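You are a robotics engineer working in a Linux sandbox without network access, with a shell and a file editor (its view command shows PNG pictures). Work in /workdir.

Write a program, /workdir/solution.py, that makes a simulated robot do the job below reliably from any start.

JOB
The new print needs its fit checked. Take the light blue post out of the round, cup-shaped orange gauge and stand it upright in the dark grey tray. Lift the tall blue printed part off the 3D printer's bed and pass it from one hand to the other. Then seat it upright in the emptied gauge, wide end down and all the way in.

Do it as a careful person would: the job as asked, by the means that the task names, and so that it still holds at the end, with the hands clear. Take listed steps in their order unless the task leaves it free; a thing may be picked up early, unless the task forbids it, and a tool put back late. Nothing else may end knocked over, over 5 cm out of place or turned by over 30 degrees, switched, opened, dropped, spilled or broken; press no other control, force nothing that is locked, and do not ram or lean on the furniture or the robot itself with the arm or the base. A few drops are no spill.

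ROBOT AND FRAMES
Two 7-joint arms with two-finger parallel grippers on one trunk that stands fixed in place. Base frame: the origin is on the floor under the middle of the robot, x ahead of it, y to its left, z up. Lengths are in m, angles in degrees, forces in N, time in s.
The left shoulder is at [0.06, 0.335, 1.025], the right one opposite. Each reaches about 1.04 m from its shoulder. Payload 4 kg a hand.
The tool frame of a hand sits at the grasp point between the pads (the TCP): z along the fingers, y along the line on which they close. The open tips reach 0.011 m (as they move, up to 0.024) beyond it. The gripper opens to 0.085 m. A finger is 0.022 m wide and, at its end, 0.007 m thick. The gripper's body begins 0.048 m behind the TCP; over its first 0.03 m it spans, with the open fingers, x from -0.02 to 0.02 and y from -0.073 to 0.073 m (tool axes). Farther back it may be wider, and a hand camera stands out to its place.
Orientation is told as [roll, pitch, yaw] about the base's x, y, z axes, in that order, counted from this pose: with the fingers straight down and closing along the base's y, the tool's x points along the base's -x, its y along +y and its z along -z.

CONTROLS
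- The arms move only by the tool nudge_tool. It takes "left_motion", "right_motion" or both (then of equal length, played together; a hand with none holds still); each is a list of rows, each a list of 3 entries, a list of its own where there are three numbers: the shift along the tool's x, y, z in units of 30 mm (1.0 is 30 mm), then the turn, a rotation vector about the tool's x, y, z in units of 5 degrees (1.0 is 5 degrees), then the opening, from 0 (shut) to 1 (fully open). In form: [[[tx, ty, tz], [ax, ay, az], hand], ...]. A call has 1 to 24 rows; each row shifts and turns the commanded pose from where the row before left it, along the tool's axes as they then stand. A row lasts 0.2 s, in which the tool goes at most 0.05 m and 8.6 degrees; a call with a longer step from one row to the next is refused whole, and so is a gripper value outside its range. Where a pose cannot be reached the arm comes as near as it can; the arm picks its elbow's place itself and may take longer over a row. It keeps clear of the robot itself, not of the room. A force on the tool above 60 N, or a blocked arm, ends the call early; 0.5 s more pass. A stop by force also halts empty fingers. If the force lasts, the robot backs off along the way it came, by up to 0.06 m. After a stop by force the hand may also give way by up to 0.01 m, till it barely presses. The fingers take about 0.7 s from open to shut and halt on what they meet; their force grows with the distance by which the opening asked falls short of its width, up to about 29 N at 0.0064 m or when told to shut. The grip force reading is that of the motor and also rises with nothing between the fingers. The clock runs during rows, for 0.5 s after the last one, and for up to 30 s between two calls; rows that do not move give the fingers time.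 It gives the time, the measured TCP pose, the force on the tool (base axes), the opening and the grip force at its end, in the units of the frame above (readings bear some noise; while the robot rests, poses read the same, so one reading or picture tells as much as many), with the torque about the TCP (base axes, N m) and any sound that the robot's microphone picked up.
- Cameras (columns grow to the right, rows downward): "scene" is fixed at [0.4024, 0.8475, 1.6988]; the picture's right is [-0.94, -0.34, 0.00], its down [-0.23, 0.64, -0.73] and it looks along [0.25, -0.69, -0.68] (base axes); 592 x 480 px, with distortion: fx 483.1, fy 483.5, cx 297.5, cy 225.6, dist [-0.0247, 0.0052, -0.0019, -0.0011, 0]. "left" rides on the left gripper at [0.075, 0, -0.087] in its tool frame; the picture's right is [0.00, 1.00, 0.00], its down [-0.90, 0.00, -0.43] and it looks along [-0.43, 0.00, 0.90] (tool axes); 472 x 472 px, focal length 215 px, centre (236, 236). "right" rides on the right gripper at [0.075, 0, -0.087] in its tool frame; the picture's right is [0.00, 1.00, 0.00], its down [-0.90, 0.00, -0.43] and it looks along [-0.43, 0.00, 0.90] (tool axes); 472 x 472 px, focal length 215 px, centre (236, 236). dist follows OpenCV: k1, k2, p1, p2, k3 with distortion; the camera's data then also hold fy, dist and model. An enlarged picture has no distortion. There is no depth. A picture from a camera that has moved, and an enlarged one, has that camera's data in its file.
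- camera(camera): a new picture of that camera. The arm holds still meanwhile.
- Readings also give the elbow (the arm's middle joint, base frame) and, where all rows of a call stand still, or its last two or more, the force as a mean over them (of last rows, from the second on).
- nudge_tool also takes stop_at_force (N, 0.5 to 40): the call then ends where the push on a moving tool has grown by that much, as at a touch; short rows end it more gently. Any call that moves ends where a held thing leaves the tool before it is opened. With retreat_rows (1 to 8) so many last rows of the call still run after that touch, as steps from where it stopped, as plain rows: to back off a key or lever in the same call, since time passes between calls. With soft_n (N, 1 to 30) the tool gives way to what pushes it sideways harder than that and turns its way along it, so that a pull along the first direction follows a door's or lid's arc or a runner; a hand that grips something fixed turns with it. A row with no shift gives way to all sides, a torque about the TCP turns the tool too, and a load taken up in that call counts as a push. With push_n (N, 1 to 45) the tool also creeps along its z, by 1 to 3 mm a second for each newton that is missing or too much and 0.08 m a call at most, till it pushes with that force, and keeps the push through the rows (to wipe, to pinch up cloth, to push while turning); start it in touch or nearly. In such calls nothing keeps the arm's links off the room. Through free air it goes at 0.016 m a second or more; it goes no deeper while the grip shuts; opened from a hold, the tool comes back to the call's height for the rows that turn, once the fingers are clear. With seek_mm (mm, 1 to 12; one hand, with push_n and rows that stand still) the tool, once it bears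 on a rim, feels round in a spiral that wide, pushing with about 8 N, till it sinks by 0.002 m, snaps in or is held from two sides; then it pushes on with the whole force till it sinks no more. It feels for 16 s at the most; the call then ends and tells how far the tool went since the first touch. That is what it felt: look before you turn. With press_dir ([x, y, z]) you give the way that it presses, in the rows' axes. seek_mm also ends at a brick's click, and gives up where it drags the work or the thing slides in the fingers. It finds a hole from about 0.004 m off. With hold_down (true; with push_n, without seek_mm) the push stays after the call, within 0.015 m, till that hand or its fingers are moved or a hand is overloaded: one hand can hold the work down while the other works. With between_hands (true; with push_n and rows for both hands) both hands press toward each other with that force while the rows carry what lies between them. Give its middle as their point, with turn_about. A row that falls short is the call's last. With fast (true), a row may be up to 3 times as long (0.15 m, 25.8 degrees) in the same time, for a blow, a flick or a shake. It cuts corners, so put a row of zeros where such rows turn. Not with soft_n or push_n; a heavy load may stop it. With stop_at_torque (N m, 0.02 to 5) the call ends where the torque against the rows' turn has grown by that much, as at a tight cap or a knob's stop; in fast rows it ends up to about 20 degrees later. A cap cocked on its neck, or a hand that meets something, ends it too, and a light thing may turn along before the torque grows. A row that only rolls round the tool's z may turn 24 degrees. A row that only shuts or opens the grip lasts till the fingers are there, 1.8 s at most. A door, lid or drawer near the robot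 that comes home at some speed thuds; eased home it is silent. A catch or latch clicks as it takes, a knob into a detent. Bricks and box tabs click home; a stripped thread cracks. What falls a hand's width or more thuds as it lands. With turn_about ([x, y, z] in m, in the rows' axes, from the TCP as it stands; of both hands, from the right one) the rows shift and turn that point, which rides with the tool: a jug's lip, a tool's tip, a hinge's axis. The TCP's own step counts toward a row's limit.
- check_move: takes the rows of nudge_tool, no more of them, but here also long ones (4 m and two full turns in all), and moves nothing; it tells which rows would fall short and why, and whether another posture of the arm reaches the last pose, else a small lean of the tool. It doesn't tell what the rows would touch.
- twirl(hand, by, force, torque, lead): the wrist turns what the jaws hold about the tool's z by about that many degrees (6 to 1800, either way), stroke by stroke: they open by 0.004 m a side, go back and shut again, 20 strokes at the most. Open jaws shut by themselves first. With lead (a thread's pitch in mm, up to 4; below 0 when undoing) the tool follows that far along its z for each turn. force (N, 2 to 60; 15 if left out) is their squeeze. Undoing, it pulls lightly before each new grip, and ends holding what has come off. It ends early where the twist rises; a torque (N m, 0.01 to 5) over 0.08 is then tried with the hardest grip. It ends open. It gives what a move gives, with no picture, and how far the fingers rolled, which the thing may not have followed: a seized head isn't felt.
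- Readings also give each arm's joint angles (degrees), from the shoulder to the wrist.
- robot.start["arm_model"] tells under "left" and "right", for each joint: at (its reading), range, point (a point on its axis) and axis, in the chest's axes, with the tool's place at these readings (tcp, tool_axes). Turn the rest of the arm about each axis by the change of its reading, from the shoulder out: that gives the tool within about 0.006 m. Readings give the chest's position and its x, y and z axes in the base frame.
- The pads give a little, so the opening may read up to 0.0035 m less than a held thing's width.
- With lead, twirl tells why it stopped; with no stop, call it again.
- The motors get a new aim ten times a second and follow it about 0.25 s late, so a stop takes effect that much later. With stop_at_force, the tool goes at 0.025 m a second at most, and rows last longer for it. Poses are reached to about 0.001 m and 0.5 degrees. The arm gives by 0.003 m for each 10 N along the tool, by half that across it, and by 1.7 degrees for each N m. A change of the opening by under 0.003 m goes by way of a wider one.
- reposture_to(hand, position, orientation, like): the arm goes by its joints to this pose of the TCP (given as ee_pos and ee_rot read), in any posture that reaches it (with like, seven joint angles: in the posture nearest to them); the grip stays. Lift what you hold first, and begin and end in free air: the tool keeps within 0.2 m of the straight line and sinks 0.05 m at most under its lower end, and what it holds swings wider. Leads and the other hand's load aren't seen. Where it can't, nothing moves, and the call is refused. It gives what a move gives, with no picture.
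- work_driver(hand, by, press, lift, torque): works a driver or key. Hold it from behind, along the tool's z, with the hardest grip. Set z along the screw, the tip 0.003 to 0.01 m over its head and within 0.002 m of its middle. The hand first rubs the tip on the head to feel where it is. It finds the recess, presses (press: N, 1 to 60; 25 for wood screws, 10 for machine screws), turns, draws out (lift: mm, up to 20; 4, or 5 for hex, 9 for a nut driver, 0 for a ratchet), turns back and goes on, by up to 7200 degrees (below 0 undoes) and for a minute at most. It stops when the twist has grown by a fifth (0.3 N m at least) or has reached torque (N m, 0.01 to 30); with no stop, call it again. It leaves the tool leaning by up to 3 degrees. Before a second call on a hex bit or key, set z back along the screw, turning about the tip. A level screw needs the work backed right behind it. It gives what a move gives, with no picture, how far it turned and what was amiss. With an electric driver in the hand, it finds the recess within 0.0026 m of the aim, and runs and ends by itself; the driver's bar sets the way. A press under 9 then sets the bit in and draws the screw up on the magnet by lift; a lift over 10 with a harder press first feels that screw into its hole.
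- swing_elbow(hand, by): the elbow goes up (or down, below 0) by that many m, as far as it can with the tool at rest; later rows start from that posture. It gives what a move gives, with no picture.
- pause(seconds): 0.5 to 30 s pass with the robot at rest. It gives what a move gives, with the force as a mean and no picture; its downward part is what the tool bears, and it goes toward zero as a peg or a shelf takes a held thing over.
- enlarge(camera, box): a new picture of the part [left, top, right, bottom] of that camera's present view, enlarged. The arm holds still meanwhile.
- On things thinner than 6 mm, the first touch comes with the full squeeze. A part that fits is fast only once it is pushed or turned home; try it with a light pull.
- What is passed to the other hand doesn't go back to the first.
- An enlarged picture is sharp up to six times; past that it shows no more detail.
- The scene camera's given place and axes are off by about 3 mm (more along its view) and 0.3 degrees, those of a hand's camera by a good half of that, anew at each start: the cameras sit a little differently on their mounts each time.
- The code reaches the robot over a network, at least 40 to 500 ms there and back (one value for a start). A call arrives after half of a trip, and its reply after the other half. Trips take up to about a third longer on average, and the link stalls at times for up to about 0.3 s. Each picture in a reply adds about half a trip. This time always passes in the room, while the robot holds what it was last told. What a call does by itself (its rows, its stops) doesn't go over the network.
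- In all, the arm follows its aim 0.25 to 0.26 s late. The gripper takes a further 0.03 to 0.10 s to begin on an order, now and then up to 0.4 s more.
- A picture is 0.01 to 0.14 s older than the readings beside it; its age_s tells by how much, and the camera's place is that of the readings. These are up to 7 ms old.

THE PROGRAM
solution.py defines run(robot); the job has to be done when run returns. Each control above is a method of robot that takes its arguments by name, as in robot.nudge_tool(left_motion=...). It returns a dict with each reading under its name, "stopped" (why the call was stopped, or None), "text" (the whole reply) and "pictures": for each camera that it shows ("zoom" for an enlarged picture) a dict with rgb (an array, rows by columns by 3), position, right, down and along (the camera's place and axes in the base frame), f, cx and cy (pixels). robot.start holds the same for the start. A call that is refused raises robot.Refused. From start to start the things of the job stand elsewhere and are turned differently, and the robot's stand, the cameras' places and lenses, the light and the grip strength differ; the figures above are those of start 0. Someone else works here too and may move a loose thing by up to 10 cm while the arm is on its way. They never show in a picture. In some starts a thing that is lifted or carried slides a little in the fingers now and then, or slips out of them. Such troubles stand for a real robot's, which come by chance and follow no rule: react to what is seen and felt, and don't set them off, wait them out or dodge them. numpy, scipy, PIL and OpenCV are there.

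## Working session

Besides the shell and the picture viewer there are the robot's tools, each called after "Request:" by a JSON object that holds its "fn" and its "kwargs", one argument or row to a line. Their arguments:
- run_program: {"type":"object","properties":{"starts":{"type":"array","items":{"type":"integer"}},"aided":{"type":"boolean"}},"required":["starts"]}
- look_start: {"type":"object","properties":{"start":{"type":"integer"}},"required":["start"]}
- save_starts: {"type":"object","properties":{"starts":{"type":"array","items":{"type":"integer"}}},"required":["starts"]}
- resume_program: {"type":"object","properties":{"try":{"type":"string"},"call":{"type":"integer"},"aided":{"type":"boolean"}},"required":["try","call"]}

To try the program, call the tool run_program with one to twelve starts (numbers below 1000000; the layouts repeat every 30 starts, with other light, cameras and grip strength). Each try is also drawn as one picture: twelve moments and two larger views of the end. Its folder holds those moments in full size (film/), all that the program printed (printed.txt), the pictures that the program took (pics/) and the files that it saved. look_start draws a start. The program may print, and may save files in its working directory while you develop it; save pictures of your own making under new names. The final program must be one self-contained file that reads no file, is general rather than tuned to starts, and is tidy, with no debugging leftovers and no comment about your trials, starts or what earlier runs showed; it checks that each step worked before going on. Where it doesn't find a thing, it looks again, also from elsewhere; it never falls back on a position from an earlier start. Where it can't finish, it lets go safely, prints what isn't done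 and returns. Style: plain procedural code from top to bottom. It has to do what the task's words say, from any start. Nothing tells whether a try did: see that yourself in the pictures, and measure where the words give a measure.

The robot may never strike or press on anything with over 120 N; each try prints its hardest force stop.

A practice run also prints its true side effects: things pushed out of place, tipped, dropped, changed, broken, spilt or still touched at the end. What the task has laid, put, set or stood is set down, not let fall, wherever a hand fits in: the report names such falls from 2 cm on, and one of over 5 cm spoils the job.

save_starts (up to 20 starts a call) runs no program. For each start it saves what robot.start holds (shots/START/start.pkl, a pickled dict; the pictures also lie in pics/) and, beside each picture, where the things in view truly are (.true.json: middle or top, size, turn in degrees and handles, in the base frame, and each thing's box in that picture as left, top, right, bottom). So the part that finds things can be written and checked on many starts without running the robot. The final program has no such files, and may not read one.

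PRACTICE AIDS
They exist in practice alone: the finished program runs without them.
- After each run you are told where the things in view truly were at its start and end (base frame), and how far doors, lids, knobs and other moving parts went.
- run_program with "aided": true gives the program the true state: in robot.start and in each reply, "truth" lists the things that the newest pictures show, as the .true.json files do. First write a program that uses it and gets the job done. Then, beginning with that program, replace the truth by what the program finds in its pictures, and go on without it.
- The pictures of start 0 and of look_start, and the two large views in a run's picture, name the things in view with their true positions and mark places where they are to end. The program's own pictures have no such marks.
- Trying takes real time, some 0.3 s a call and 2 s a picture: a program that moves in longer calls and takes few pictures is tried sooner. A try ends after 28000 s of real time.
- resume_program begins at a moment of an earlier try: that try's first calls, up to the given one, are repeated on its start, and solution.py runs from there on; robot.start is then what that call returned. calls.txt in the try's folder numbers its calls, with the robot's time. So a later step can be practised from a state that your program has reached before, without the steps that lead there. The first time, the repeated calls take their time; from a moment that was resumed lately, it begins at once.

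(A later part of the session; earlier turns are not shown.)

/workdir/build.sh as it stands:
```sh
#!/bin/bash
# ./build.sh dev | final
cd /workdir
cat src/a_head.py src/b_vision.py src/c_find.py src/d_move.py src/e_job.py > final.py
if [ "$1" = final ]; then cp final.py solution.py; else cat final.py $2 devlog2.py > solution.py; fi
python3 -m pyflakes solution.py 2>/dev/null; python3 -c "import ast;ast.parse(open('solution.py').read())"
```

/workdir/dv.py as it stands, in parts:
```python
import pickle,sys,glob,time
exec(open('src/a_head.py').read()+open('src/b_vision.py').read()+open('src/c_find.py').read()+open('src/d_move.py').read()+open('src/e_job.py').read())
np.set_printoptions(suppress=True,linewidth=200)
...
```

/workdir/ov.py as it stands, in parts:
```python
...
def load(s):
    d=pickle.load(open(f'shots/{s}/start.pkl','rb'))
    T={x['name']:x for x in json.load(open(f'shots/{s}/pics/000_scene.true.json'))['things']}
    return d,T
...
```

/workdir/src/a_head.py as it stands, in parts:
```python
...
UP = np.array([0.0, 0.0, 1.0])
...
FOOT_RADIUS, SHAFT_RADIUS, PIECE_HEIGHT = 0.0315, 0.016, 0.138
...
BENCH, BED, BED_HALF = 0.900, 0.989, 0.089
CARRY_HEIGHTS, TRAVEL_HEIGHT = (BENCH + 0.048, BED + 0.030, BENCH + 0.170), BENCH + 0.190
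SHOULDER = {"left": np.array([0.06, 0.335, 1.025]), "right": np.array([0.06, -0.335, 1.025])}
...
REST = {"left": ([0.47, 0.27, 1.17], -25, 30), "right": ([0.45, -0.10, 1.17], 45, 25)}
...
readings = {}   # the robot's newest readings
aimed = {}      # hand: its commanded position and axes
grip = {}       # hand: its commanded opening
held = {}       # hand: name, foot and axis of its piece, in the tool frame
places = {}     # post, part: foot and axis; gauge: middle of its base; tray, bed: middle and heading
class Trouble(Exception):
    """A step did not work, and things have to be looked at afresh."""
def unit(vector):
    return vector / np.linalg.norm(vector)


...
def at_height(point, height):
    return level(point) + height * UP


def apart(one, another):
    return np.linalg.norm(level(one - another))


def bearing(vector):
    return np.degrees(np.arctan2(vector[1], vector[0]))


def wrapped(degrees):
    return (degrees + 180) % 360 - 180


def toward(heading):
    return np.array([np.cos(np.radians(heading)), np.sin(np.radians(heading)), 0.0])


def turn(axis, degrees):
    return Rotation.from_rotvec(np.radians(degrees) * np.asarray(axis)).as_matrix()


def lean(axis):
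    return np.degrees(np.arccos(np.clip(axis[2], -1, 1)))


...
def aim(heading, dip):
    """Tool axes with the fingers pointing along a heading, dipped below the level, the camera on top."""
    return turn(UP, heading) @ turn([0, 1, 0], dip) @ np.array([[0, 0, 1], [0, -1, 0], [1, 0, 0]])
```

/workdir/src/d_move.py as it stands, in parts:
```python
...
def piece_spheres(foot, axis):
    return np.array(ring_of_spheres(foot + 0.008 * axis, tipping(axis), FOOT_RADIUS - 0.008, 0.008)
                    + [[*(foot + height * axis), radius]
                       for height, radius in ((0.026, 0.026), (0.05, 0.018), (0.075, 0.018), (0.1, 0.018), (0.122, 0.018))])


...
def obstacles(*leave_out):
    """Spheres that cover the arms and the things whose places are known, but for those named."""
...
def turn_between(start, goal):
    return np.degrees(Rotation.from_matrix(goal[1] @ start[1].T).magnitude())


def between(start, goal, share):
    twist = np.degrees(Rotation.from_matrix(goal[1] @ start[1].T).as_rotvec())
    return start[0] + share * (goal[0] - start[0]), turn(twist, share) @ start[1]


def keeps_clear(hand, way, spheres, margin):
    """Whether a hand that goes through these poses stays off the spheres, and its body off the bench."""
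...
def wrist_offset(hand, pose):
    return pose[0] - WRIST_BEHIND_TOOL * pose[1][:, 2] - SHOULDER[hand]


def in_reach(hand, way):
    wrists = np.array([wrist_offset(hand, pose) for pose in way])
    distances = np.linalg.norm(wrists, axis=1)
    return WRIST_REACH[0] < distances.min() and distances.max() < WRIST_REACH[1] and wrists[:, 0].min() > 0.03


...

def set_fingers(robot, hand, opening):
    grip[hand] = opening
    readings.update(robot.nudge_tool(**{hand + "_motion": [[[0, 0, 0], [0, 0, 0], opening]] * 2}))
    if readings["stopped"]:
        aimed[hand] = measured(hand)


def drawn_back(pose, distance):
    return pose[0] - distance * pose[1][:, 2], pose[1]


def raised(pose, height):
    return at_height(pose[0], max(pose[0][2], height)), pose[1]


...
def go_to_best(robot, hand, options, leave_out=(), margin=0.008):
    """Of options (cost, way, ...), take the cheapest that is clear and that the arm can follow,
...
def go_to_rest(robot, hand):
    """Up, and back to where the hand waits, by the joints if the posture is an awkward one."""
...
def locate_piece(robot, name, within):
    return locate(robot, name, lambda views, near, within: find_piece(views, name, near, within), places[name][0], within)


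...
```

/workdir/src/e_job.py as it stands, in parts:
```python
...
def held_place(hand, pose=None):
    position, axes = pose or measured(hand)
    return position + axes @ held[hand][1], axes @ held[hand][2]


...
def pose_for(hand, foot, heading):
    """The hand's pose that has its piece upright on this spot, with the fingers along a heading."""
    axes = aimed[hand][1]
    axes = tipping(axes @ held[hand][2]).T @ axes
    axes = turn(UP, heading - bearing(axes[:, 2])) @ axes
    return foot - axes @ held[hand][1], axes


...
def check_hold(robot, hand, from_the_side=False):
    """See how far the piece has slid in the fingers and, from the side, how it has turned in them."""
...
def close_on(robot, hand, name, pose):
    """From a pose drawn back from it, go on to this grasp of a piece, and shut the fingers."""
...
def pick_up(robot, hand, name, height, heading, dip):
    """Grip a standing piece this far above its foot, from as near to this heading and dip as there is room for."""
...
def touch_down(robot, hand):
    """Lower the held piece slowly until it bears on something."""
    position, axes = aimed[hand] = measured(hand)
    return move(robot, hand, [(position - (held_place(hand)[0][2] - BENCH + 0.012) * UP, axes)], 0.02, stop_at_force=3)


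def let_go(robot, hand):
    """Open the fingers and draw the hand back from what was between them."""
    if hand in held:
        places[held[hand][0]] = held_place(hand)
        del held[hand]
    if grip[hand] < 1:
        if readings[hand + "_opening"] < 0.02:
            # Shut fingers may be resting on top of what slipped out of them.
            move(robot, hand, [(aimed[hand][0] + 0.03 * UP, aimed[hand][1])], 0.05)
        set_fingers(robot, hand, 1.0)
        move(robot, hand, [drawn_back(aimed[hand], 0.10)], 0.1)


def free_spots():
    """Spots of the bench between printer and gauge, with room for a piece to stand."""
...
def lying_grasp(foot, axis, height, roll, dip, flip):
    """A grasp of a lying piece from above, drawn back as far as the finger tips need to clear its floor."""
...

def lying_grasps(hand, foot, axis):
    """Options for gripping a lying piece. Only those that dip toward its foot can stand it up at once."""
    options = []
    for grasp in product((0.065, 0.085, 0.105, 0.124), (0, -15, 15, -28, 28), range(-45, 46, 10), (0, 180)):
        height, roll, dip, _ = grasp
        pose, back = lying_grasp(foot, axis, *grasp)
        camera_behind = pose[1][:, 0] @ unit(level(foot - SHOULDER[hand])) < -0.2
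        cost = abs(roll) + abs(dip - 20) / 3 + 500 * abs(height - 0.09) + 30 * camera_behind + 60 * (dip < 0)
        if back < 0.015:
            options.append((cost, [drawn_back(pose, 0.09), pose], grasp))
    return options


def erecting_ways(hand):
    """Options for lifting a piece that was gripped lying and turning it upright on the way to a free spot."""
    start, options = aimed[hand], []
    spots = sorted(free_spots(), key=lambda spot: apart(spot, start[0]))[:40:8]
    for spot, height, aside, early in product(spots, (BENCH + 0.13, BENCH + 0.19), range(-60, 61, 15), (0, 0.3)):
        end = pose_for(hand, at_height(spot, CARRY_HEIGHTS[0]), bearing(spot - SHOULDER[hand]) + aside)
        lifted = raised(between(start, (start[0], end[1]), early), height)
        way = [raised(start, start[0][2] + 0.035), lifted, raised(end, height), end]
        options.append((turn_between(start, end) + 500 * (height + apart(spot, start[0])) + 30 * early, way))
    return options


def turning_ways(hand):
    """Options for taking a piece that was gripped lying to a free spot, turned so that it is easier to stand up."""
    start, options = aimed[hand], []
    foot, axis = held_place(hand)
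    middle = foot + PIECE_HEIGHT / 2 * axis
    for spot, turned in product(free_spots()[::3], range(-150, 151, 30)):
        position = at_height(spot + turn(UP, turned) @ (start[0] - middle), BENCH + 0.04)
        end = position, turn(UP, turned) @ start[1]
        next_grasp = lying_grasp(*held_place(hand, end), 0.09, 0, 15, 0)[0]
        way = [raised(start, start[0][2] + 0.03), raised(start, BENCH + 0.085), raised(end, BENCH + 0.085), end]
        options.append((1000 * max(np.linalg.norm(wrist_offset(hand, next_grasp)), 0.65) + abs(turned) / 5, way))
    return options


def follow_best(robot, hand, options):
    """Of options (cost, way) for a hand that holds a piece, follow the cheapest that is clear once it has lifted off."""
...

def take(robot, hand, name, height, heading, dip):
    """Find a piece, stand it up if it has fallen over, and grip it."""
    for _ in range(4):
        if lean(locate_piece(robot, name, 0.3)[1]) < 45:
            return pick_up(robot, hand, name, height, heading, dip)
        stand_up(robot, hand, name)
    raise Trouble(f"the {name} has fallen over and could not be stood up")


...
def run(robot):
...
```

```bash
cd /workdir && python3 trace.py runs/018_start36 171 215 Q| cut -c1-150; python3 trace.py runs/018_start33 269 330 Q | grep -v '^   *part\|^   *left' | cut -c1-170 | head -40
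```

```text
       part~[0,-1,2]/98v97
174 take>stand_up>set_fingers l [472,271,1172] o 48 F [0,-1,0] q [-6,-17,9,125,119,-37,-100]   
175 check: left hand would fall short: row 1, 2 (row 1: joint 7 at its end (1 is at the shoulder); short by 0.08 m and 14.0 degrees; another posture o
176 check: left hand would fall short: row 1, 2 (row 1: joint 7 at its end (1 is at the shoulder); short by 0.069 m and 12.0 degrees; another posture 
177 check: left hand would fall short: row 1, 2 (row 1: joint 7 at its end (1 is at the shoulder); short by 0.083 m and 14.0 degrees; another posture 
178 check: left hand would fall short: row 1, 2 (row 1: joint 7 at its end (1 is at the shoulder); short by 0.073 m and 12.0 degrees; another posture 
179 check: left hand would fall short: row 1, 2 (row 1: joint 7 at its end (1 is at the shoulder); short by 0.076 m and 14.0 degrees; another posture 
180 check: left hand would fall short: row 1, 2 (row 1: joint 7 at its end (1 is at the shoulder); short by 0.069 m and 13.0 degrees; another posture 
181 check: left hand would fall short: row 1, 2 (row 1: joint 7 at its end (1 is at the shoulder); short by 0.067 m and 12.0 degrees; another posture 
182 check: left hand would fall short: row 1, 2 (row 1: joint 7 at its end (1 is at the shoulder); short by 0.06 m and 11.0 degrees; another posture o
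183 check: left hand would fall short: row 1, 2 (row 1: joint 7 at its end (1 is at the shoulder); short by 0.073 m and 14.0 degrees; another posture 
184 check: left hand would fall short: row 1, 2 (row 1: joint 7 at its end (1 is at the shoulder); short by 0.075 m and 12.0 degrees; another posture 
185 check: left hand would fall short: row 1, 2 (row 1: joint 7 at its end (1 is at the shoulder); short by 0.052 m and 9.0 degrees; another posture o
186 check: left hand would fall short: row 1, 2 (row 1: joint 7 at its end (1 is at the shoulder); short by 0.079 m and 14.0 degrees; another posture 
187 check: left hand would fall short: row 1, 2 (row 1: joint 7 at its end (1 is at the shoulder); short by 0.062 m and 11.0 degrees; another posture 
188 check: left hand would fall short: row 1, 2 (row 1: joint 7 at its end (1 is at the shoulder); short by 0.056 m and 11.0 degrees; another posture 
189 check: left hand would fall short: row 1, 2 (row 1: joint 7 at its end (1 is at the shoulder); short by 0.066 m and 13.0 degrees; another posture 
190 check: left hand would fall short: row 1, 2 (row 1: joint 7 at its end (1 is at the shoulder); short by 0.055 m and 10.0 degrees; another posture 
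191 check: left hand would fall short: row 1, 2 (row 1: joint 7 at its end (1 is at the shoulder); short by 0.068 m and 15.0 degrees; another posture 
192 check: left hand would fall short: row 1, 2 (row 1: joint 7 at its end (1 is at the shoulder); short by 0.047 m and 10.0 degrees; another posture 
193 check: left hand would fall short: row 1, 2 (row 1: joint 7 at its end (1 is at the shoulder); short by 0.077 m and 13.0 degrees; another posture 
195 take>stand_up>go_to_best l [812,221,1007] o 48 F [0,0,0] q [26,58,42,30,164,-78,-43]   
       part~[1,1,2]/98v97
199 take>stand_up l [826,230,981] o 48 F [0,1,-2] q [25,62,49,28,155,-78,-42]   
200 take>stand_up>close_on l [848,247,928] o 48 F [1,0,0] q [24,67,53,28,150,-74,-40]   
202 stand_up>close_on>set_fingers l [848,247,928] o 32 F [0,0,0] q [24,68,53,27,150,-74,-40]   
       left:h=83~[2,2,2]/98v97
203 take>stand_up>touch_down l [848,247,928] o 32 F [-1,0,0] q [24,68,53,27,150,-74,-40] stopped in row 2 (left hand): the force on the tool changed  
       part~[2,1,2]/98v97
204 stand_up>let_go>set_fingers l [848,247,928] o 85 F [0,0,0] q [24,68,53,27,150,-74,-40]   
205 take>stand_up>let_go l [809,220,1017] o 85 F [0,0,0] q [28,60,56,28,151,-81,-40]   
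206 check: left hand would fall short: row 1, 2 (row 1: joint 4 at its end (1 is at the shoulder); short by 0.052 m and 0.0 degrees; another posture o
207 check: left hand would fall short: row 1 (row 1: joint 4 at its end (1 is at the shoulder); short by 0.052 m and 0.0 degrees; another posture of t
208 check: left hand would fall short: row 1 (row 1: joint 4 at its end (1 is at the shoulder); short by 0.052 m and 0.0 degrees; no clear posture rea
209 take>stand_up>go_to_rest l [470,270,1170] o 85 F [0,-1,0] q [-9,-17,6,126,118,-37,-98]   
       part~[0,-1,1]/98v97
213 take>stand_up>set_fingers l [470,270,1170] o 47 F [0,1,-1] q [-8,-17,7,126,116,-37,-97]   
214 check: left hand would fall short: row 1, 2 (row 1: joint 7 at its end (1 is at the shoulder); short by 0.083 m and 15.0 degrees; another posture 
215 check: left hand would fall short: row 1, 2 (row 1: joint 7 at its end (1 is at the shoulder); short by 0.072 m and 12.0 degrees; another posture 
end t 849.1 {'post': ([0.804, 0.449, 0.973], 0), 'tray': ([0.803, 0.445, 0.914], 0), 'part': ([0.832, 0.238, 0.924], 97), 'gauge': ([0.72, 0.27, 0.915
272 take>stand_up>set_fingers l [469,269,1169] o 47 F [1,0,0] q [14,-19,21,127,127,-28,-108]   
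273 check: left hand would fall short: row 2 (row 2: joint 7 at its end (1 is at the shoulder); short by 0.015 m and 0.0 degrees; another posture of the arm reac
274 check: left hand would fall short: row 1, 2 (row 1: joint 7 at its end (1 is at the shoulder); short by 0.003 m and 0.0 degrees; another posture of the arm r
276 take>stand_up>go_to_best l [785,169,1002] o 47 F [0,0,0] q [46,48,62,76,120,-42,-176]   
280 take>stand_up l [806,168,980] o 47 F [0,0,0] q [43,52,60,73,119,-42,-176]   
281 take>stand_up>close_on l [846,165,936] o 47 F [0,0,0] q [40,60,61,66,112,-43,-176]   
283 stand_up>close_on>set_fingers l [846,165,935] o 32 F [0,0,0] q [40,60,61,66,112,-43,-176]   
284 take>stand_up>touch_down l [846,165,935] o 32 F [-1,0,2] q [40,60,61,66,112,-43,-176] stopped in row 2 (left hand): the force on the tool changed   
285 stand_up>let_go>set_fingers l [846,165,935] o 85 F [0,0,1] q [40,60,61,66,112,-43,-176]   
286 take>stand_up>let_go l [781,170,1010] o 85 F [0,0,0] q [48,49,67,76,117,-45,-174]   
287 check: left hand would fall short: row 1 (row 1: joint 7 at its end (1 is at the shoulder); short by 0.023 m and 0.0 degrees; another posture of the arm reac
288 check: left hand would fall short: row 1 (row 1: joint 7 at its end (1 is at the shoulder); short by 0.023 m and 0.0 degrees; another posture of the arm reac
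289 check: left hand would fall short: row 1 (row 1: joint 7 at its end (1 is at the shoulder); short by 0.023 m and 0.0 degrees; another posture of the arm reac
290 take>stand_up>go_to_rest l [470,270,1170] o 85 F [0,0,1] q [-9,-17,6,126,117,-37,-98]   
294 take>stand_up>set_fingers l [470,270,1170] o 47 F [-1,0,0] q [-9,-17,6,126,117,-37,-98]   
295 check: left hand would fall short: row 1, 2 (row 1: joint 7 at its end (1 is at the shoulder); short by 0.003 m and 0.0 degrees; another posture of the arm r
297 take>stand_up>go_to_best l [786,167,1001] o 47 F [1,0,0] q [46,48,61,77,120,-41,-175]   
301 take>stand_up l [806,166,978] o 47 F [0,0,-1] q [43,51,59,73,118,-41,-174]   
302 take>stand_up>close_on l [846,162,933] o 47 F [0,1,0] q [38,58,57,66,115,-40,-176]   
304 stand_up>close_on>set_fingers l [846,162,933] o 31 F [0,1,1] q [38,58,57,66,115,-40,-176]   
305 take>stand_up>touch_down l [846,162,933] o 31 F [0,-1,1] q [38,58,57,66,115,-40,-176] stopped in row 2 (left hand): the force on the tool changed   
306 stand_up>let_go>set_fingers l [846,162,932] o 85 F [-1,1,0] q [38,58,57,66,115,-40,-175]   
307 take>stand_up>let_go l [779,168,1009] o 85 F [-1,0,-1] q [46,47,62,77,120,-43,-174]   
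308 check: left hand would fall short: row 1 (row 1: joint 7 at its end (1 is at the shoulder); short by 0.017 m and 0.0 degrees; another posture of the arm reac
309 check: left hand would fall short: row 1 (row 1: joint 7 at its end (1 is at the shoulder); short by 0.017 m and 0.0 degrees; another posture of the arm reac
310 check: left hand would fall short: row 1 (row 1: joint 7 at its end (1 is at the shoulder); short by 0.017 m and 0.0 degrees; another posture of the arm reac
311 take>stand_up>go_to_rest l [470,270,1171] o 85 F [0,0,0] q [-9,-17,6,126,117,-37,-98]   
315 take>stand_up>set_fingers l [470,270,1171] o 47 F [0,1,-1] q [-9,-17,6,126,117,-37,-98]   
317 take>stand_up>go_to_best l [775,148,996] o 47 F [-1,-1,-1] q [-129,-73,-76,66,96,-71,-172]   
321 take>stand_up l [795,150,972] o 47 F [-1,0,0] q [-131,-75,-78,66,94,-68,-172]   
322 take>stand_up>close_on l [833,157,927] o 47 F [0,0,0] q [-135,-79,-80,60,91,-65,-174]   
324 stand_up>close_on>set_fingers l [833,158,929] o 32 F [1,0,4] q [-136,-79,-80,60,91,-65,-174]   
325 take>stand_up>touch_down l [832,158,929] o 32 F [0,1,1] q [-136,-79,-80,60,91,-65,-174] stopped in row 3 (left hand): the force on the tool changed   
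326 stand_up>let_go>set_fingers l [833,157,929] o 85 F [0,0,0] q [-136,-79,-80,59,91,-66,-174]   
327 take>stand_up>let_go l [770,144,1006] o 85 F [0,0,0] q [-128,-72,-75,68,96,-71,-171]   
328 check: left hand would fall short: row 1 (row 1: joint 7 at its end (1 is at the shoulder); short by 0.023 m and 0.0 degrees; another posture of the arm reac
329 check: left hand would fall short: row 1 (row 1: joint 7 at its end (1 is at the shoulder); short by 0.023 m and 0.0 degrees; another posture of the arm reac
330 check: left hand would fall short: row 1 (row 1: joint 7 at its end (1 is at the shoulder); short by 0.023 m and 0.0 degrees; another posture of the arm reac
end t 854.0 {'post': ([0.643, 0.475, 0.973], 0), 'tray': ([0.645, 0.478, 0.914], 0), 'part': ([0.825, 0.156, 0.924], 97), 'gauge': ([0.568, 0.214, 0.915], 0)}
```

```bash
cd /workdir && python3 - <<'E'
s=open('src/e_job.py').read()
a=s.index('def lying_grasps(');b=s.index('def take(')
s=s[:a]+'''def lying_grasps(hand, foot, axis):
    """Options for gripping a lying piece. Those that dip toward its foot are the best for standing it up."""
    options = []
    for grasp in product((0.065, 0.085, 0.105, 0.124), (0, -15, 15, -28, 28), range(-45, 46, 10), (0, 180)):
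        height, roll, dip, flip = grasp
        pose, back = lying_grasp(foot, axis, *grasp)
        cost = abs(roll) + abs(dip - 20) + 500 * abs(height - 0.09) + flip / 6 + 100 * (dip < -25)
        if back < 0.015:
            options.append((cost, [drawn_back(pose, 0.09), pose], grasp))
    return options


def erecting_ways(hand):
    """Options for turning a piece that was gripped lying upright, on the way to a free spot.
    A hand that would then point upward stays level, which leaves the piece a little lean to right itself from."""
    start, options = aimed[hand], []
    spots = sorted(free_spots(), key=lambda spot: apart(spot, start[0]))[:48:8]
    for spot, height, aside in product(spots, (BENCH + 0.14, BENCH + 0.19), range(-60, 61, 15)):
        heading = bearing(spot - SHOULDER[hand]) + aside
        position, axes = pose_for(hand, at_height(spot, CARRY_HEIGHTS[0]), heading)
        short = max(85 - lean(axes[:, 2]), 0)
        end = position, turn(toward(heading + 90), short) @ axes
        if short < 22:
            way = [raised(between(start, end, 0.4), height), raised(end, height), end]
            options.append((turn_between(start, end) + 500 * (height + apart(spot, start[0])), way))
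    return options


def turning_ways(hand):
    """Options for laying a piece that was gripped lying on a free spot, turned so that it is easier to stand up."""
    start, options = aimed[hand], []
    foot, axis = held_place(hand)
    middle = foot + PIECE_HEIGHT / 2 * axis
    for spot, turned in product(free_spots()[::3], range(-120, 121, 20)):
        end = at_height(spot + turn(UP, turned) @ (start[0] - middle), BENCH + 0.06), turn(UP, turned) @ start[1]
        next_grasp = lying_grasp(*held_place(hand, end), 0.09, 0, 15, 0)[0]
        options.append((1000 * np.linalg.norm(wrist_offset(hand, next_grasp)) + abs(turned) / 4, [end]))
    return options


def follow_best(robot, hand, options):
    """Of options (cost, way) for a hand that holds a piece, follow the cheapest that is clear."""
    spheres, refusals = obstacles(hand), 0
    for _, way in sorted(options, key=lambda option: option[0]):
        if refusals < 30 and in_reach(hand, way) and keeps_clear(hand, [aimed[hand]] + way, spheres, 0.004):
            if can_follow(robot, hand, way):
                move(robot, hand, way, 0.07)
                return True
            refusals += 1
    return False


def stand_up(robot, hand, name):
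    """Pick up a piece that has fallen over and stand it on a free spot, or else lay it there more handily."""
    set_fingers(robot, hand, 0.56)
    for _ in range(4):
        foot, axis = places[name]
        chosen = go_to_best(robot, hand, lying_grasps(hand, foot, axis), [name], 0)
        if chosen is None:
            raise Trouble(f"the {hand} hand cannot reach the fallen {name}")
        seen, seen_axis = locate_piece(robot, name, 0.15)
        if np.linalg.norm(seen - foot) < 0.015 and seen_axis @ axis > 0.98:
            break
    pose, _ = lying_grasp(*places[name], *chosen[2])
    move(robot, hand, [drawn_back(pose, 0.06)], 0.1)
    close_on(robot, hand, name, pose)
    move(robot, hand, [drawn_back(pose, 0.06)], 0.07)
    if follow_best(robot, hand, erecting_ways(hand)):
        check_hold(robot, hand)
    else:
        follow_best(robot, hand, turning_ways(hand))
    touch_down(robot, hand)
    let_go(robot, hand)
    go_to_rest(robot, hand)


'''+s[b:]
open('src/e_job.py','w').write(s)
E
cat > t6.py <<'E'
import os;os.environ['OMP_NUM_THREADS']=os.environ['OPENBLAS_NUM_THREADS']='1'
exec(open('dv.py').read())
import collections
def can_follow(*a): return True
def move(robot,hand,way,*a,**k): aimed[hand]=way[-1]
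def measured(hand): return aimed[hand]
def one(run):
    log=pickle.load(open(run+'/spy.pkl','rb'));now={}
    for e in log:
        now.update(e[2])
        if 'pass_part' in e[3] and 'carry' in e[3]: break
    st=e[4];rng=np.random.default_rng(int(run[-2:]));out=[]
    for n in range(8):
        for d,k in((places,'places'),(held,'held'),(aimed,'aimed'),(grip,'grip')): d.clear();d.update(st[k])
        readings.update(now);held.clear();hand='left';bed,front=places['bed']
        while 1:
            o,sd=rng.uniform(.16,.3),rng.uniform(-.1,.08);hd=rng.uniform(0,360);axis=unit(toward(hd)-.125*UP)
            foot=at_height(bed+o*toward(front)+sd*toward(front+90),BENCH+.025)-.06*axis
            a=piece_spheres(foot,axis);b=obstacles('left','right','part')
            if (cdist(a[:,:3],b[:,:3])-a[:,3:]-b[:,3]).min()>0: break
        res=[]
        for k in range(3):
            places['part']=foot,axis;grip[hand]=.56;held.clear();aimed[hand]=np.array(REST[hand][0]),aim(*REST[hand][1:])
            ch=go_to_best(None,hand,lying_grasps(hand,foot,axis),['part'],0)
            if ch is None: res.append('nograsp');break
            p,A=ch[1][1];held[hand]='part',A.T@(foot-p),A.T@axis;aimed[hand]=drawn_back((p,A),.06)
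            if follow_best(None,hand,erecting_ways(hand)): res.append('erect' if ch[2][2]>-10 else 'partial');break
            if not follow_best(None,hand,turning_ways(hand)): res.append('noturn');break
            res.append('turn');foot,axis=held_place(hand);foot=at_height(foot,BENCH+.032)
        out.append(('>'.join(res),run[-2:],round(o,2),round(sd,2),round(wrapped(hd-bearing(foot-SHOULDER[hand]))),ch and ch[2]))
    return out
from multiprocessing import Pool
res=sum(Pool(2).map(one,sys.argv[1:],1),[])
print(collections.Counter(r[0] for r in res))
for r in res:
    if not r[0].endswith(('erect','partial')): print(r)
E
time python3 t6.py runs/015_*
```

```text
Counter({'erect': 55, 'partial': 40, 'noturn': 1})
('noturn', '40', 0.17, 0.02, -12, (0.085, 0, -25, 0))
real	0m4.598s
user	0m5.798s
sys	0m0.770s
```

```bash
cd /workdir && cat > bedm.py <<'E'
import pickle,sys,numpy as np
for run in sys.argv[1:]:
    log=pickle.load(open(run+'/spy.pkl','rb'));last=None;now={}
    for i,(n,k,r,st,state) in enumerate(log):
        now.update(r)
        for t in r.get('truth',[]):
            if t['name']=='print bed':
                c=np.array(t['centre'])
                if last is not None and np.linalg.norm(c-last)>.0015: print(run,i,st[-3:],c-last,now['left_ee_pos'],now['left_ee_rot'],now['left_contact_force'])
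                last=c
        if n=='nudge_tool' and np.linalg.norm(r['left_contact_force'])>5: print('  F',i,st[-4:],r['left_contact_force'])
E
python3 bedm.py runs/018_start33 runs/018_start51 | head -20
```

```text
runs/018_start33 285 ['stand_up', 'let_go', 'set_fingers'] [ 0.004 -0.005  0.   ] [0.8457, 0.1649, 0.9354] [18.3, 36.2, -154.5] [0.1, -0.2, 0.8]
runs/018_start33 306 ['stand_up', 'let_go', 'set_fingers'] [ 0.002 -0.001  0.   ] [0.8456, 0.1624, 0.9325] [18.7, 36.2, -155.1] [-0.6, 0.8, -0.1]
  F 346 ['take', 'stand_up', 'close_on', 'set_fingers'] [1.0, 0.8, 5.5]
  F 367 ['take', 'stand_up', 'close_on', 'set_fingers'] [0.2, -0.5, 5.6]
runs/018_start51 262 ['stand_up', 'let_go', 'set_fingers'] [ 0.002 -0.002  0.   ] [0.9119, 0.1868, 0.9267] [0.1, -37.1, 21.3] [-1.2, 2.3, -2.1]
runs/018_start51 263 ['stand_up', 'let_go', 'move'] [ 0.002 -0.002  0.   ] [0.8558, 0.1624, 1.0097] [-0.2, -37.2, 21.4] [0.0, 1.2, 0.0]
  F 291 ['take', 'stand_up', 'close_on', 'set_fingers'] [0.3, -0.8, 5.1]
```

```bash
cd /workdir && python3 - <<'E'
s=open('src/e_job.py').read()
a=s.index('def lying_grasps(');b=s.index('def take(')
s=s[:a]+'''def lying_grasps(foot, axis):
    """Options for gripping a lying piece. Those that dip toward its foot are the best for standing it up."""
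    options = []
    for grasp in product((0.085, 0.105, 0.124), (0, -15, 15, -28, 28), range(-25, 46, 10), (0, 180)):
        height, roll, dip, flip = grasp
        pose, back = lying_grasp(foot, axis, *grasp)
        if back < 0.015:
            options.append((abs(roll) + abs(dip - 20) + 500 * height + flip / 6, [drawn_back(pose, 0.09), pose], grasp))
    return options


def erect(robot, hand):
    """Turn a piece that was gripped lying upright, on the way to a free spot. Returns whether there was room.
    A hand that would then point upward stays level, which leaves the piece a lean that it rights itself from."""
    start, spheres, options = aimed[hand], obstacles(hand), []
    spots = sorted(free_spots(), key=lambda spot: apart(spot, start[0]))[:48:8]
    for spot, height, aside in product(spots, (BENCH + 0.14, BENCH + 0.19), range(-75, 76, 15)):
        heading = bearing(spot - SHOULDER[hand]) + aside
        position, axes = pose_for(hand, at_height(spot, CARRY_HEIGHTS[0]), heading)
        end = position, turn(toward(heading + 90), max(87 - lean(axes[:, 2]), 0)) @ axes
        way = [raised(between(start, end, 0.4), height), raised(end, height), end]
        options.append((turn_between(start, end) + 500 * (height + apart(spot, start[0])), way))
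    for _, way in sorted(options, key=lambda option: option[0]):
        if in_reach(hand, way) and keeps_clear(hand, [start] + way, spheres, 0.004) and can_follow(robot, hand, way):
            move(robot, hand, way, 0.07)
            return True
    return False


def stand_up(robot, hand, name, tried):
    """Pick up a piece that has fallen over, by a grasp unlike those tried, and stand it on a free spot."""
    set_fingers(robot, hand, 0.56)
    for _ in range(4):
        foot, axis = places[name]
        options = [option for option in lying_grasps(foot, axis) if option[2][2:] not in tried]
        chosen = go_to_best(robot, hand, options, [name], 0)
        if chosen is None:
            raise Trouble(f"the {hand} hand cannot reach the fallen {name}")
        seen, seen_axis = locate_piece(robot, name, 0.15)
        if np.linalg.norm(seen - foot) < 0.015 and seen_axis @ axis > 0.98:
            break
    tried.append(chosen[2][2:])
    pose, _ = lying_grasp(*places[name], *chosen[2])
    move(robot, hand, [drawn_back(pose, 0.06)], 0.1)
    close_on(robot, hand, name, pose)
    move(robot, hand, [drawn_back(pose, 0.06)], 0.07)
    if erect(robot, hand):
        touch_down(robot, hand)
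    else:
        move(robot, hand, [pose], 0.02, stop_at_force=3)
    let_go(robot, hand, 0.56)
    go_to_rest(robot, hand)
    set_fingers(robot, hand, 1.0)


'''+s[b:]
s=s.replace('''    for _ in range(4):
        if lean(locate_piece(robot, name, 0.3)[1]) < 45:
            return pick_up(robot, hand, name, height, heading, dip)
        stand_up(robot, hand, name)
''','''    tried = []
    for _ in range(4):
        if lean(locate_piece(robot, name, 0.3)[1]) < 45:
            return pick_up(robot, hand, name, height, heading, dip)
        stand_up(robot, hand, name, tried)
''')
s=s.replace('def let_go(robot, hand):','def let_go(robot, hand, opening=1.0):').replace('''0.05)
        set_fingers(robot, hand, 1.0)
''','''0.05)
        set_fingers(robot, hand, opening)
''')
open('src/e_job.py','w').write(s)
E
sed -i 's/^SEED=0/SEED=1/' x_lay.py; ./build.sh dev x_lay.py
```

```text
(no output)
```

Request:
{"fn": "run_program", "kwargs": {
  "starts": [33,36,50,51],
  "aided": true
}}

```text
start 33: the program ran to its end; ended at 595 s after 377 calls; force stops 0; side effects: blue part is still touched; picture: runs/019_start33/film.png
truly, at the start (base frame, m): light blue printed post middle [0.569, 0.216, 0.975], turned 45.0 degrees; finished parts tray middle [0.645, 0.478, 0.914], turned -27.0 degrees; blue printed part middle [0.917, 0.021, 1.058], turned 45.0 degrees; orange flange gauge middle [0.569, 0.216, 0.915], turned 45.0 degrees; near touch panel middle [0.294, 0.579, 0.919], turned 49.0 degrees; laptop middle [0.598, -0.26, 0.91], turned 45.0 degrees
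truly, at the end (base frame, m): light blue printed post middle [0.641, 0.483, 0.973], turned 86.0 degrees; finished parts tray middle [0.645, 0.478, 0.914], turned -27.0 degrees; blue printed part middle [0.666, 0.147, 0.969], turned 93.0 degrees; orange flange gauge middle [0.571, 0.23, 0.915], turned 46.0 degrees; print bed middle [0.92, 0.021, 0.98], slid to 0.0 (shut 0.0, open 0.17); laptop middle [0.598, -0.26, 0.91], turned 45.0 degrees; gantry cable chain middle [1.028, 0.1, 1.077], slid to 0.0 (shut 0.0, open 0.085); rubber stamp middle [0.3, -0.378, 0.939], turned 45.0 degrees; print head middle [0.998, 0.012, 1.224], slid to 0.0 (shut 0.0, open 0.11); printer gantry middle [0.998, -0.052, 1.219], slid to 0.0001 (shut 0.0, open 0.168)
truly, parts that move: print bed slides from 0 (shut) to 170 (open) mm: 0 at the start, 0 to 0 on the way, 0 at the end; left airtight box clip turns from 0 (shut) to 95 (open) degrees: 0 at the start, 0 to 0 on the way, 0 at the end; gantry cable chain slides from 0 (shut) to 85 (open) mm: 0 at the start, 0 to 0 on the way, 0 at the end; print head slides from 0 (shut) to 110 (open) mm: 0 at the start, 0 to 0 on the way, 0 at the end; printer gantry slides from 0 (shut) to 168 (open) mm: 0 at the start, 0 to 0.1 on the way, 0.1 at the end; bed cable chain slides from 0 (shut) to 85 (open) mm: 0 at the start, 0 to 0 on the way, 0 at the end; head cable chain slides from 0 (shut) to 55 (open) mm: 0 at the start, 0 to 0 on the way, 0 at the end; laptop lid turns from 0 (shut) to 135 (open) degrees: 128.1 at the start, 128.1 to 128.1 on the way, 128.1 at the end
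[120] 87 l out0.30 side0.03 tilt83 ok  
[162] 129 l out0.14 side0.11 tilt97 ok  
[228] 170 l out0.33 side0.04 tilt97 ok  
[294] 236 l out0.29 side-0.02 tilt97 ok  
[336] 303 l out0.31 side0.12 tilt97 ok  
[377] 344 l out0.24 side0.14 tilt98 ok

start 36: the program ran to its end; ended at 600 s after 371 calls; force stops 0; side effects: blue part is still touched; picture: runs/019_start36/film.png
truly, at the start (base frame, m): light blue printed post middle [0.72, 0.269, 0.975], turned 45.0 degrees; finished parts tray middle [0.803, 0.445, 0.914], turned -92.0 degrees; blue printed part middle [0.917, 0.021, 1.058], turned 45.0 degrees; orange flange gauge middle [0.721, 0.269, 0.915], turned 45.0 degrees; laptop middle [0.598, -0.26, 0.91], turned 45.0 degrees; rubber stamp middle [0.3, -0.378, 0.939], turned 45.0 degrees
truly, at the end (base frame, m): light blue printed post middle [0.806, 0.458, 0.973], turned 61.0 degrees; finished parts tray middle [0.803, 0.445, 0.914], turned -92.0 degrees; blue printed part middle [0.773, 0.173, 0.969], turned -62.0 degrees; orange flange gauge middle [0.721, 0.269, 0.915], turned 45.0 degrees; print bed middle [0.92, 0.021, 0.98], slid to 0.0 (shut 0.0, open 0.17); bed cable chain middle [1.0, 0.045, 0.93], slid to 0.0 (shut 0.0, open 0.085); gantry cable chain middle [1.028, 0.1, 1.077], slid to 0.0 (shut 0.0, open 0.085); laptop middle [0.598, -0.26, 0.91], turned 45.0 degrees; print head middle [0.998, 0.012, 1.224], slid to 0.0 (shut 0.0, open 0.11); filament printer middle [1.02, -0.034, 1.181], turned 45.0 degrees; printer gantry middle [0.998, -0.052, 1.219], slid to 0.0001 (shut 0.0, open 0.168); filament printer cord middle [1.124, 0.329, 0.912]; rubber stamp middle [0.3, -0.378, 0.939], turned 45.0 degrees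; filament printer plug middle [1.094, 0.419, 0.985], turned 45.0 degrees; head cable chain middle [0.977, -0.141, 1.22], slid to 0.0 (shut 0.0, open 0.055)
truly, parts that move: print bed slides from 0 (shut) to 170 (open) mm: 0 at the start, 0 to 0 on the way, 0 at the end; gantry cable chain slides from 0 (shut) to 85 (open) mm: 0 at the start, 0 to 0 on the way, 0 at the end; bed cable chain slides from 0 (shut) to 85 (open) mm: 0 at the start, 0 to 0 on the way, 0 at the end; print head slides from 0 (shut) to 110 (open) mm: 0 at the start, 0 to 0 on the way, 0 at the end; left airtight box clip turns from 0 (shut) to 95 (open) degrees: 0 at the start, 0 to 0 on the way, 0 at the end; printer gantry slides from 0 (shut) to 168 (open) mm: 0 at the start, 0 to 0.1 on the way, 0.1 at the end; head cable chain slides from 0 (shut) to 55 (open) mm: 0 at the start, 0 to 0 on the way, 0 at the end
[127] 87 l out0.25 side-0.10 tilt97 ok  
[170] 135 l out0.16 side-0.08 tilt97 ok  
[214] 179 l out0.38 side0.06 tilt97 ok  
[256] 222 l out0.16 side-0.03 tilt97 ok  
[300] 265 l out0.30 side0.07 tilt97 ok  
[328] While clearing the hands: the left hand has no clear way for the part
[331] While clearing the hands: the left arm did not get through: out of reach
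[371] 309 l out0.26 side0.03 tilt97 ok ['the left arm did not get through: out of reach'] 1

start 50: the program ran to its end; ended at 309 s after 235 calls; force stops 0; side effects: none; picture: runs/019_start50/film.png
truly, at the start (base frame, m): light blue printed post middle [0.596, 0.172, 0.975], turned 45.0 degrees; finished parts tray middle [0.745, 0.289, 0.914], turned 65.0 degrees; blue printed part middle [0.952, -0.015, 1.058], turned 45.0 degrees; orange flange gauge middle [0.596, 0.172, 0.915], turned 45.0 degrees; near touch panel middle [0.329, 0.544, 0.919], turned 49.0 degrees
truly, at the end (base frame, m): light blue printed post middle [0.736, 0.324, 0.973], turned 57.0 degrees; finished parts tray middle [0.74, 0.322, 0.914], turned 53.0 degrees; blue printed part middle [0.815, 0.08, 0.964], turned -141.0 degrees; orange flange gauge middle [0.569, 0.196, 0.915], turned 46.0 degrees; laptop middle [0.633, -0.296, 0.91], turned 45.0 degrees; near touch panel middle [0.329, 0.544, 0.919], turned 49.0 degrees; rubber stamp middle [0.336, -0.414, 0.939], turned 45.0 degrees
truly, parts that move: print bed slides from 0 (shut) to 170 (open) mm: 0 at the start, 0 to 0.2 on the way, 0.2 at the end; left airtight box clip turns from 0 (shut) to 95 (open) degrees: 0 at the start, 0 to 0 on the way, 0 at the end; gantry cable chain slides from 0 (shut) to 85 (open) mm: 0 at the start, 0 to 0.1 on the way, 0.1 at the end; bed cable chain slides from 0 (shut) to 85 (open) mm: 0 at the start, 0 to 0.1 on the way, 0.1 at the end; print head slides from 0 (shut) to 110 (open) mm: 0 at the start, 0 to 0 on the way, 0 at the end; printer gantry slides from 0 (shut) to 168 (open) mm: 0 at the start, 0 to 0.1 on the way, 0.1 at the end; head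 cable chain slides from 0 (shut) to 55 (open) mm: 0 at the start, 0 to 0 on the way, 0 at the end
[118] 83 l out0.29 side0.04 tilt97 ok  
[160] 127 l out0.17 side0.02 tilt97 ok  
[202] 169 l out0.15 side0.05 tilt56 ok  
[235] 211 l out0.15 side0.02 tilt56 FAIL ['the left hand cannot reach the fallen part'] 4

start 51: the program ran to its end; ended at 576 s after 354 calls; force stops 0; side effects: fit gauge was pushed out of place; blue part is still touched; picture: runs/019_start51/film.png
truly, at the start (base frame, m): light blue printed post middle [0.686, 0.262, 0.975], turned 45.0 degrees; finished parts tray middle [0.781, 0.497, 0.914], turned -68.0 degrees; blue printed part middle [0.988, 0.021, 1.058], turned 45.0 degrees; orange flange gauge middle [0.687, 0.262, 0.915], turned 45.0 degrees; laptop middle [0.668, -0.26, 0.91], turned 45.0 degrees; near touch panel middle [0.365, 0.579, 0.919], turned 49.0 degrees; rubber stamp middle [0.371, -0.378, 0.939], turned 45.0 degrees
truly, at the end (base frame, m): light blue printed post middle [0.779, 0.496, 0.973], turned 74.0 degrees; finished parts tray middle [0.781, 0.497, 0.914], turned -68.0 degrees; blue printed part middle [0.774, 0.32, 0.969], turned 47.0 degrees; orange flange gauge middle [0.642, 0.277, 0.915], turned -39.0 degrees; print bed middle [0.99, 0.021, 0.98], slid to 0.0001 (shut 0.0, open 0.17); laptop middle [0.668, -0.26, 0.91], turned 45.0 degrees; rubber stamp middle [0.371, -0.378, 0.939], turned 45.0 degrees; left airtight box clip middle [0.868, 0.7, 0.961], turned to 0.0 degrees (shut 0.0, open 95.0); gantry cable chain middle [1.098, 0.1, 1.077], slid to 0.0001 (shut 0.0, open 0.085); filament printer plug middle [1.165, 0.419, 0.985], turned 45.0 degrees; bed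 cable chain middle [1.07, 0.045, 0.93], slid to 0.0001 (shut 0.0, open 0.085); filament printer cord middle [1.195, 0.329, 0.912]
truly, parts that move: print bed slides from 0 (shut) to 170 (open) mm: 0 at the start, 0 to 0.1 on the way, 0.1 at the end; bed cable chain slides from 0 (shut) to 85 (open) mm: 0 at the start, 0 to 0.1 on the way, 0.1 at the end; gantry cable chain slides from 0 (shut) to 85 (open) mm: 0 at the start, 0 to 0.1 on the way, 0.1 at the end; left airtight box clip turns from 0 (shut) to 95 (open) degrees: 0 at the start, 0 to 0 on the way, 0 at the end; near touch panel stop button slides from 0 (shut) to 5 (open) mm: -0 at the start, -0 to -0 on the way, -0 at the end; print head slides from 0 (shut) to 110 (open) mm: 0 at the start, 0 to 0 on the way, 0 at the end; printer gantry slides from 0 (shut) to 168 (open) mm: 0 at the start, 0 to 0.2 on the way, 0.2 at the end; head cable chain slides from 0 (shut) to 55 (open) mm: 0 at the start, 0 to 0 on the way, 0 at the end
[123] 85 l out0.34 side-0.01 tilt97 ok  
[166] 131 l out0.21 side-0.10 tilt97 ok  
[207] 175 l out0.17 side0.06 tilt61 ok  
[248] 216 l out0.15 side-0.01 tilt53 ok  
[290] 257 l out0.17 side-0.00 tilt60 ok  
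[354] 298 l out0.36 side-0.02 tilt97 ok ['the part is not in the middle of the left fingers'] 1
```

```bash
cd /workdir && cat > moved.py <<'E'
import pickle,sys,numpy as np
for run in sys.argv[1:]:
    log=pickle.load(open(run+'/spy.pkl','rb'));last={};out=[]
    for i,(n,k,r,st,state) in enumerate(log):
        for t in r.get('truth',[]):
            m=t['name'].split()[-1]
            if m in('gauge','tray','bed'):
                c=np.array(t['centre'])
                if m in last and np.linalg.norm(c-last[m])>.0035: out.append(f"{i} {'>'.join(st[-3:])} {m} {1000*np.linalg.norm(c-last[m]):.0f}")
                last[m]=c
        if n=='nudge_tool' and np.linalg.norm(r['left_contact_force'])>7: out.append(f"{i} {'>'.join(st[-3:])} F{np.linalg.norm(r['left_contact_force']):.0f}")
    print(run,'; '.join(out))
E
python3 moved.py runs/019_*; python3 trace.py runs/019_start36 312 334 Q | cut -c1-150;  python3 trace.py runs/019_start51 300 318 | cut -c1-150
```

```text
runs/019_start33 313 stand_up>close_on>move gauge 15
runs/019_start36 154 stand_up>let_go>move F10
runs/019_start50 79 move gauge 34; 187 stand_up>let_go>move tray 34
runs/019_start51 150 stand_up>let_go>move gauge 4; 310 stand_up>close_on>move gauge 36; 312 clear_hands>let_go>set_fingers gauge 4
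       part~[-2,1,3]/96v97
312 take>stand_up>set_fingers l [470,270,1170] o 48 F [0,0,1] q [-7,-17,7,126,117,-36,-98]   
314 take>stand_up>go_to_best l [648,186,1010] o 48 F [1,0,0] q [30,29,22,80,172,-53,-9]   
       part~[1,0,3]/96v97
318 take>stand_up l [662,185,983] o 48 F [0,0,1] q [34,33,29,80,165,-50,-3]   
319 take>stand_up>close_on l [684,185,927] o 48 F [0,1,1] q [35,40,34,81,156,-46,3]   
321 stand_up>close_on>set_fingers l [683,185,928] o 31 F [0,0,0] q [35,40,34,81,156,-46,3]   
       left:h=86~[1,1,3]/96v97
322 take>stand_up l [660,185,983] o 31 F [1,0,-2] q [39,34,39,80,158,-52,2]   
324 take>stand_up>erect l [724,185,1038] o 31 F [0,1,0] q [-6,71,32,2,98,-113,-66]  REACH 
325 check: left hand would fall short: row 1, 2 (row 1: joint 4 at its end (1 is at the shoulder); short by 0.082 m and 38.0 degrees; another posture 
326 check: left hand would fall short: row 1, 2 (row 1: joint 4 at its end (1 is at the shoulder); short by 0.082 m and 38.0 degrees; another posture 
327 check: left hand would fall short: row 1, 2 (row 1: joint 4 at its end (1 is at the shoulder); short by 0.126 m and 38.0 degrees; another posture 
328 check: left hand would fall short: row 1, 2 (row 1: joint 4 at its end (1 is at the shoulder); short by 0.126 m and 38.0 degrees; another posture 
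   SAID While clearing the hands: the left hand has no clear way for the part
329 clear_hands>set_down>touch_down l [724,185,990] o 31 F [0,-1,0] q [0,67,36,24,101,-108,-50] stopped in row 14 (left hand): the force on the tool c
       part~[1,3,1]/36v34
330 clear_hands>let_go>set_fingers l [725,185,990] o 86 F [0,0,0] q [-1,67,36,23,101,-108,-51]   
331 clear_hands>let_go l [728,215,1018] o 86 F [0,0,0] q [-8,73,34,2,96,-113,-63]  REACH 
   SAID While clearing the hands: the left arm did not get through: out of reach
332 check: left hand would fall short: row 1 (row 1: joint 4 at its end (1 is at the shoulder); short by 0.092 m and 0.0 degrees; another posture of t
333 check: left hand would fall short: row 1, 2 (row 1: joint 4 at its end (1 is at the shoulder); short by 0.092 m and 0.0 degrees; another posture o
334 check: left hand would fall short: row 1 (row 1: joint 4 at its end (1 is at the shoulder); short by 0.092 m and 0.0 degrees; no clear posture rea
end t 600.2 {'post': ([0.806, 0.458, 0.973], 0), 'tray': ([0.803, 0.445, 0.914], 0), 'part': ([0.773, 0.173, 0.969], 0), 'gauge': ([0.721, 0.269, 0.91
       part~[3,-1,0]/101v97
301 take>stand_up>set_fingers l [470,271,1171] o 47 F [0,0,0] q    
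302 check: left hand would fall short: row 2, 3 (row 2: joint 7 at its end (1 is at the shoulder); short by 0.111 m and 47.0 degrees; another posture 
303 check: left hand would fall short: row 2, 3 (row 2: joint 7 at its end (1 is at the shoulder); short by 0.108 m and 46.0 degrees; another posture 
305 take>stand_up>go_to_best l [715,346,1009] o 47 F [1,0,0] q [-12,41,5,60,147,-71,-69]   
       part~[-1,-1,2]/95v97
309 take>stand_up l [721,326,986] o 47 F [0,0,0] q    
310 take>stand_up>close_on l [737,305,931] o 47 F [0,1,-1] q    
312 clear_hands>let_go>set_fingers l [737,305,932] o 86 F [0,0,0] q    
313 clear_hands>let_go l [710,337,1023] o 86 F [0,0,0] q    
315 clear_hands>go_to_rest l [469,271,1170] o 86 F [0,0,0] q [-12,-17,4,126,115,-38,-96]   
end t 576.3 {'post': ([0.779, 0.496, 0.973], 0), 'tray': ([0.781, 0.497, 0.914], 0), 'part': ([0.774, 0.32, 0.969], 0), 'gauge': ([0.642, 0.277, 0.915
```

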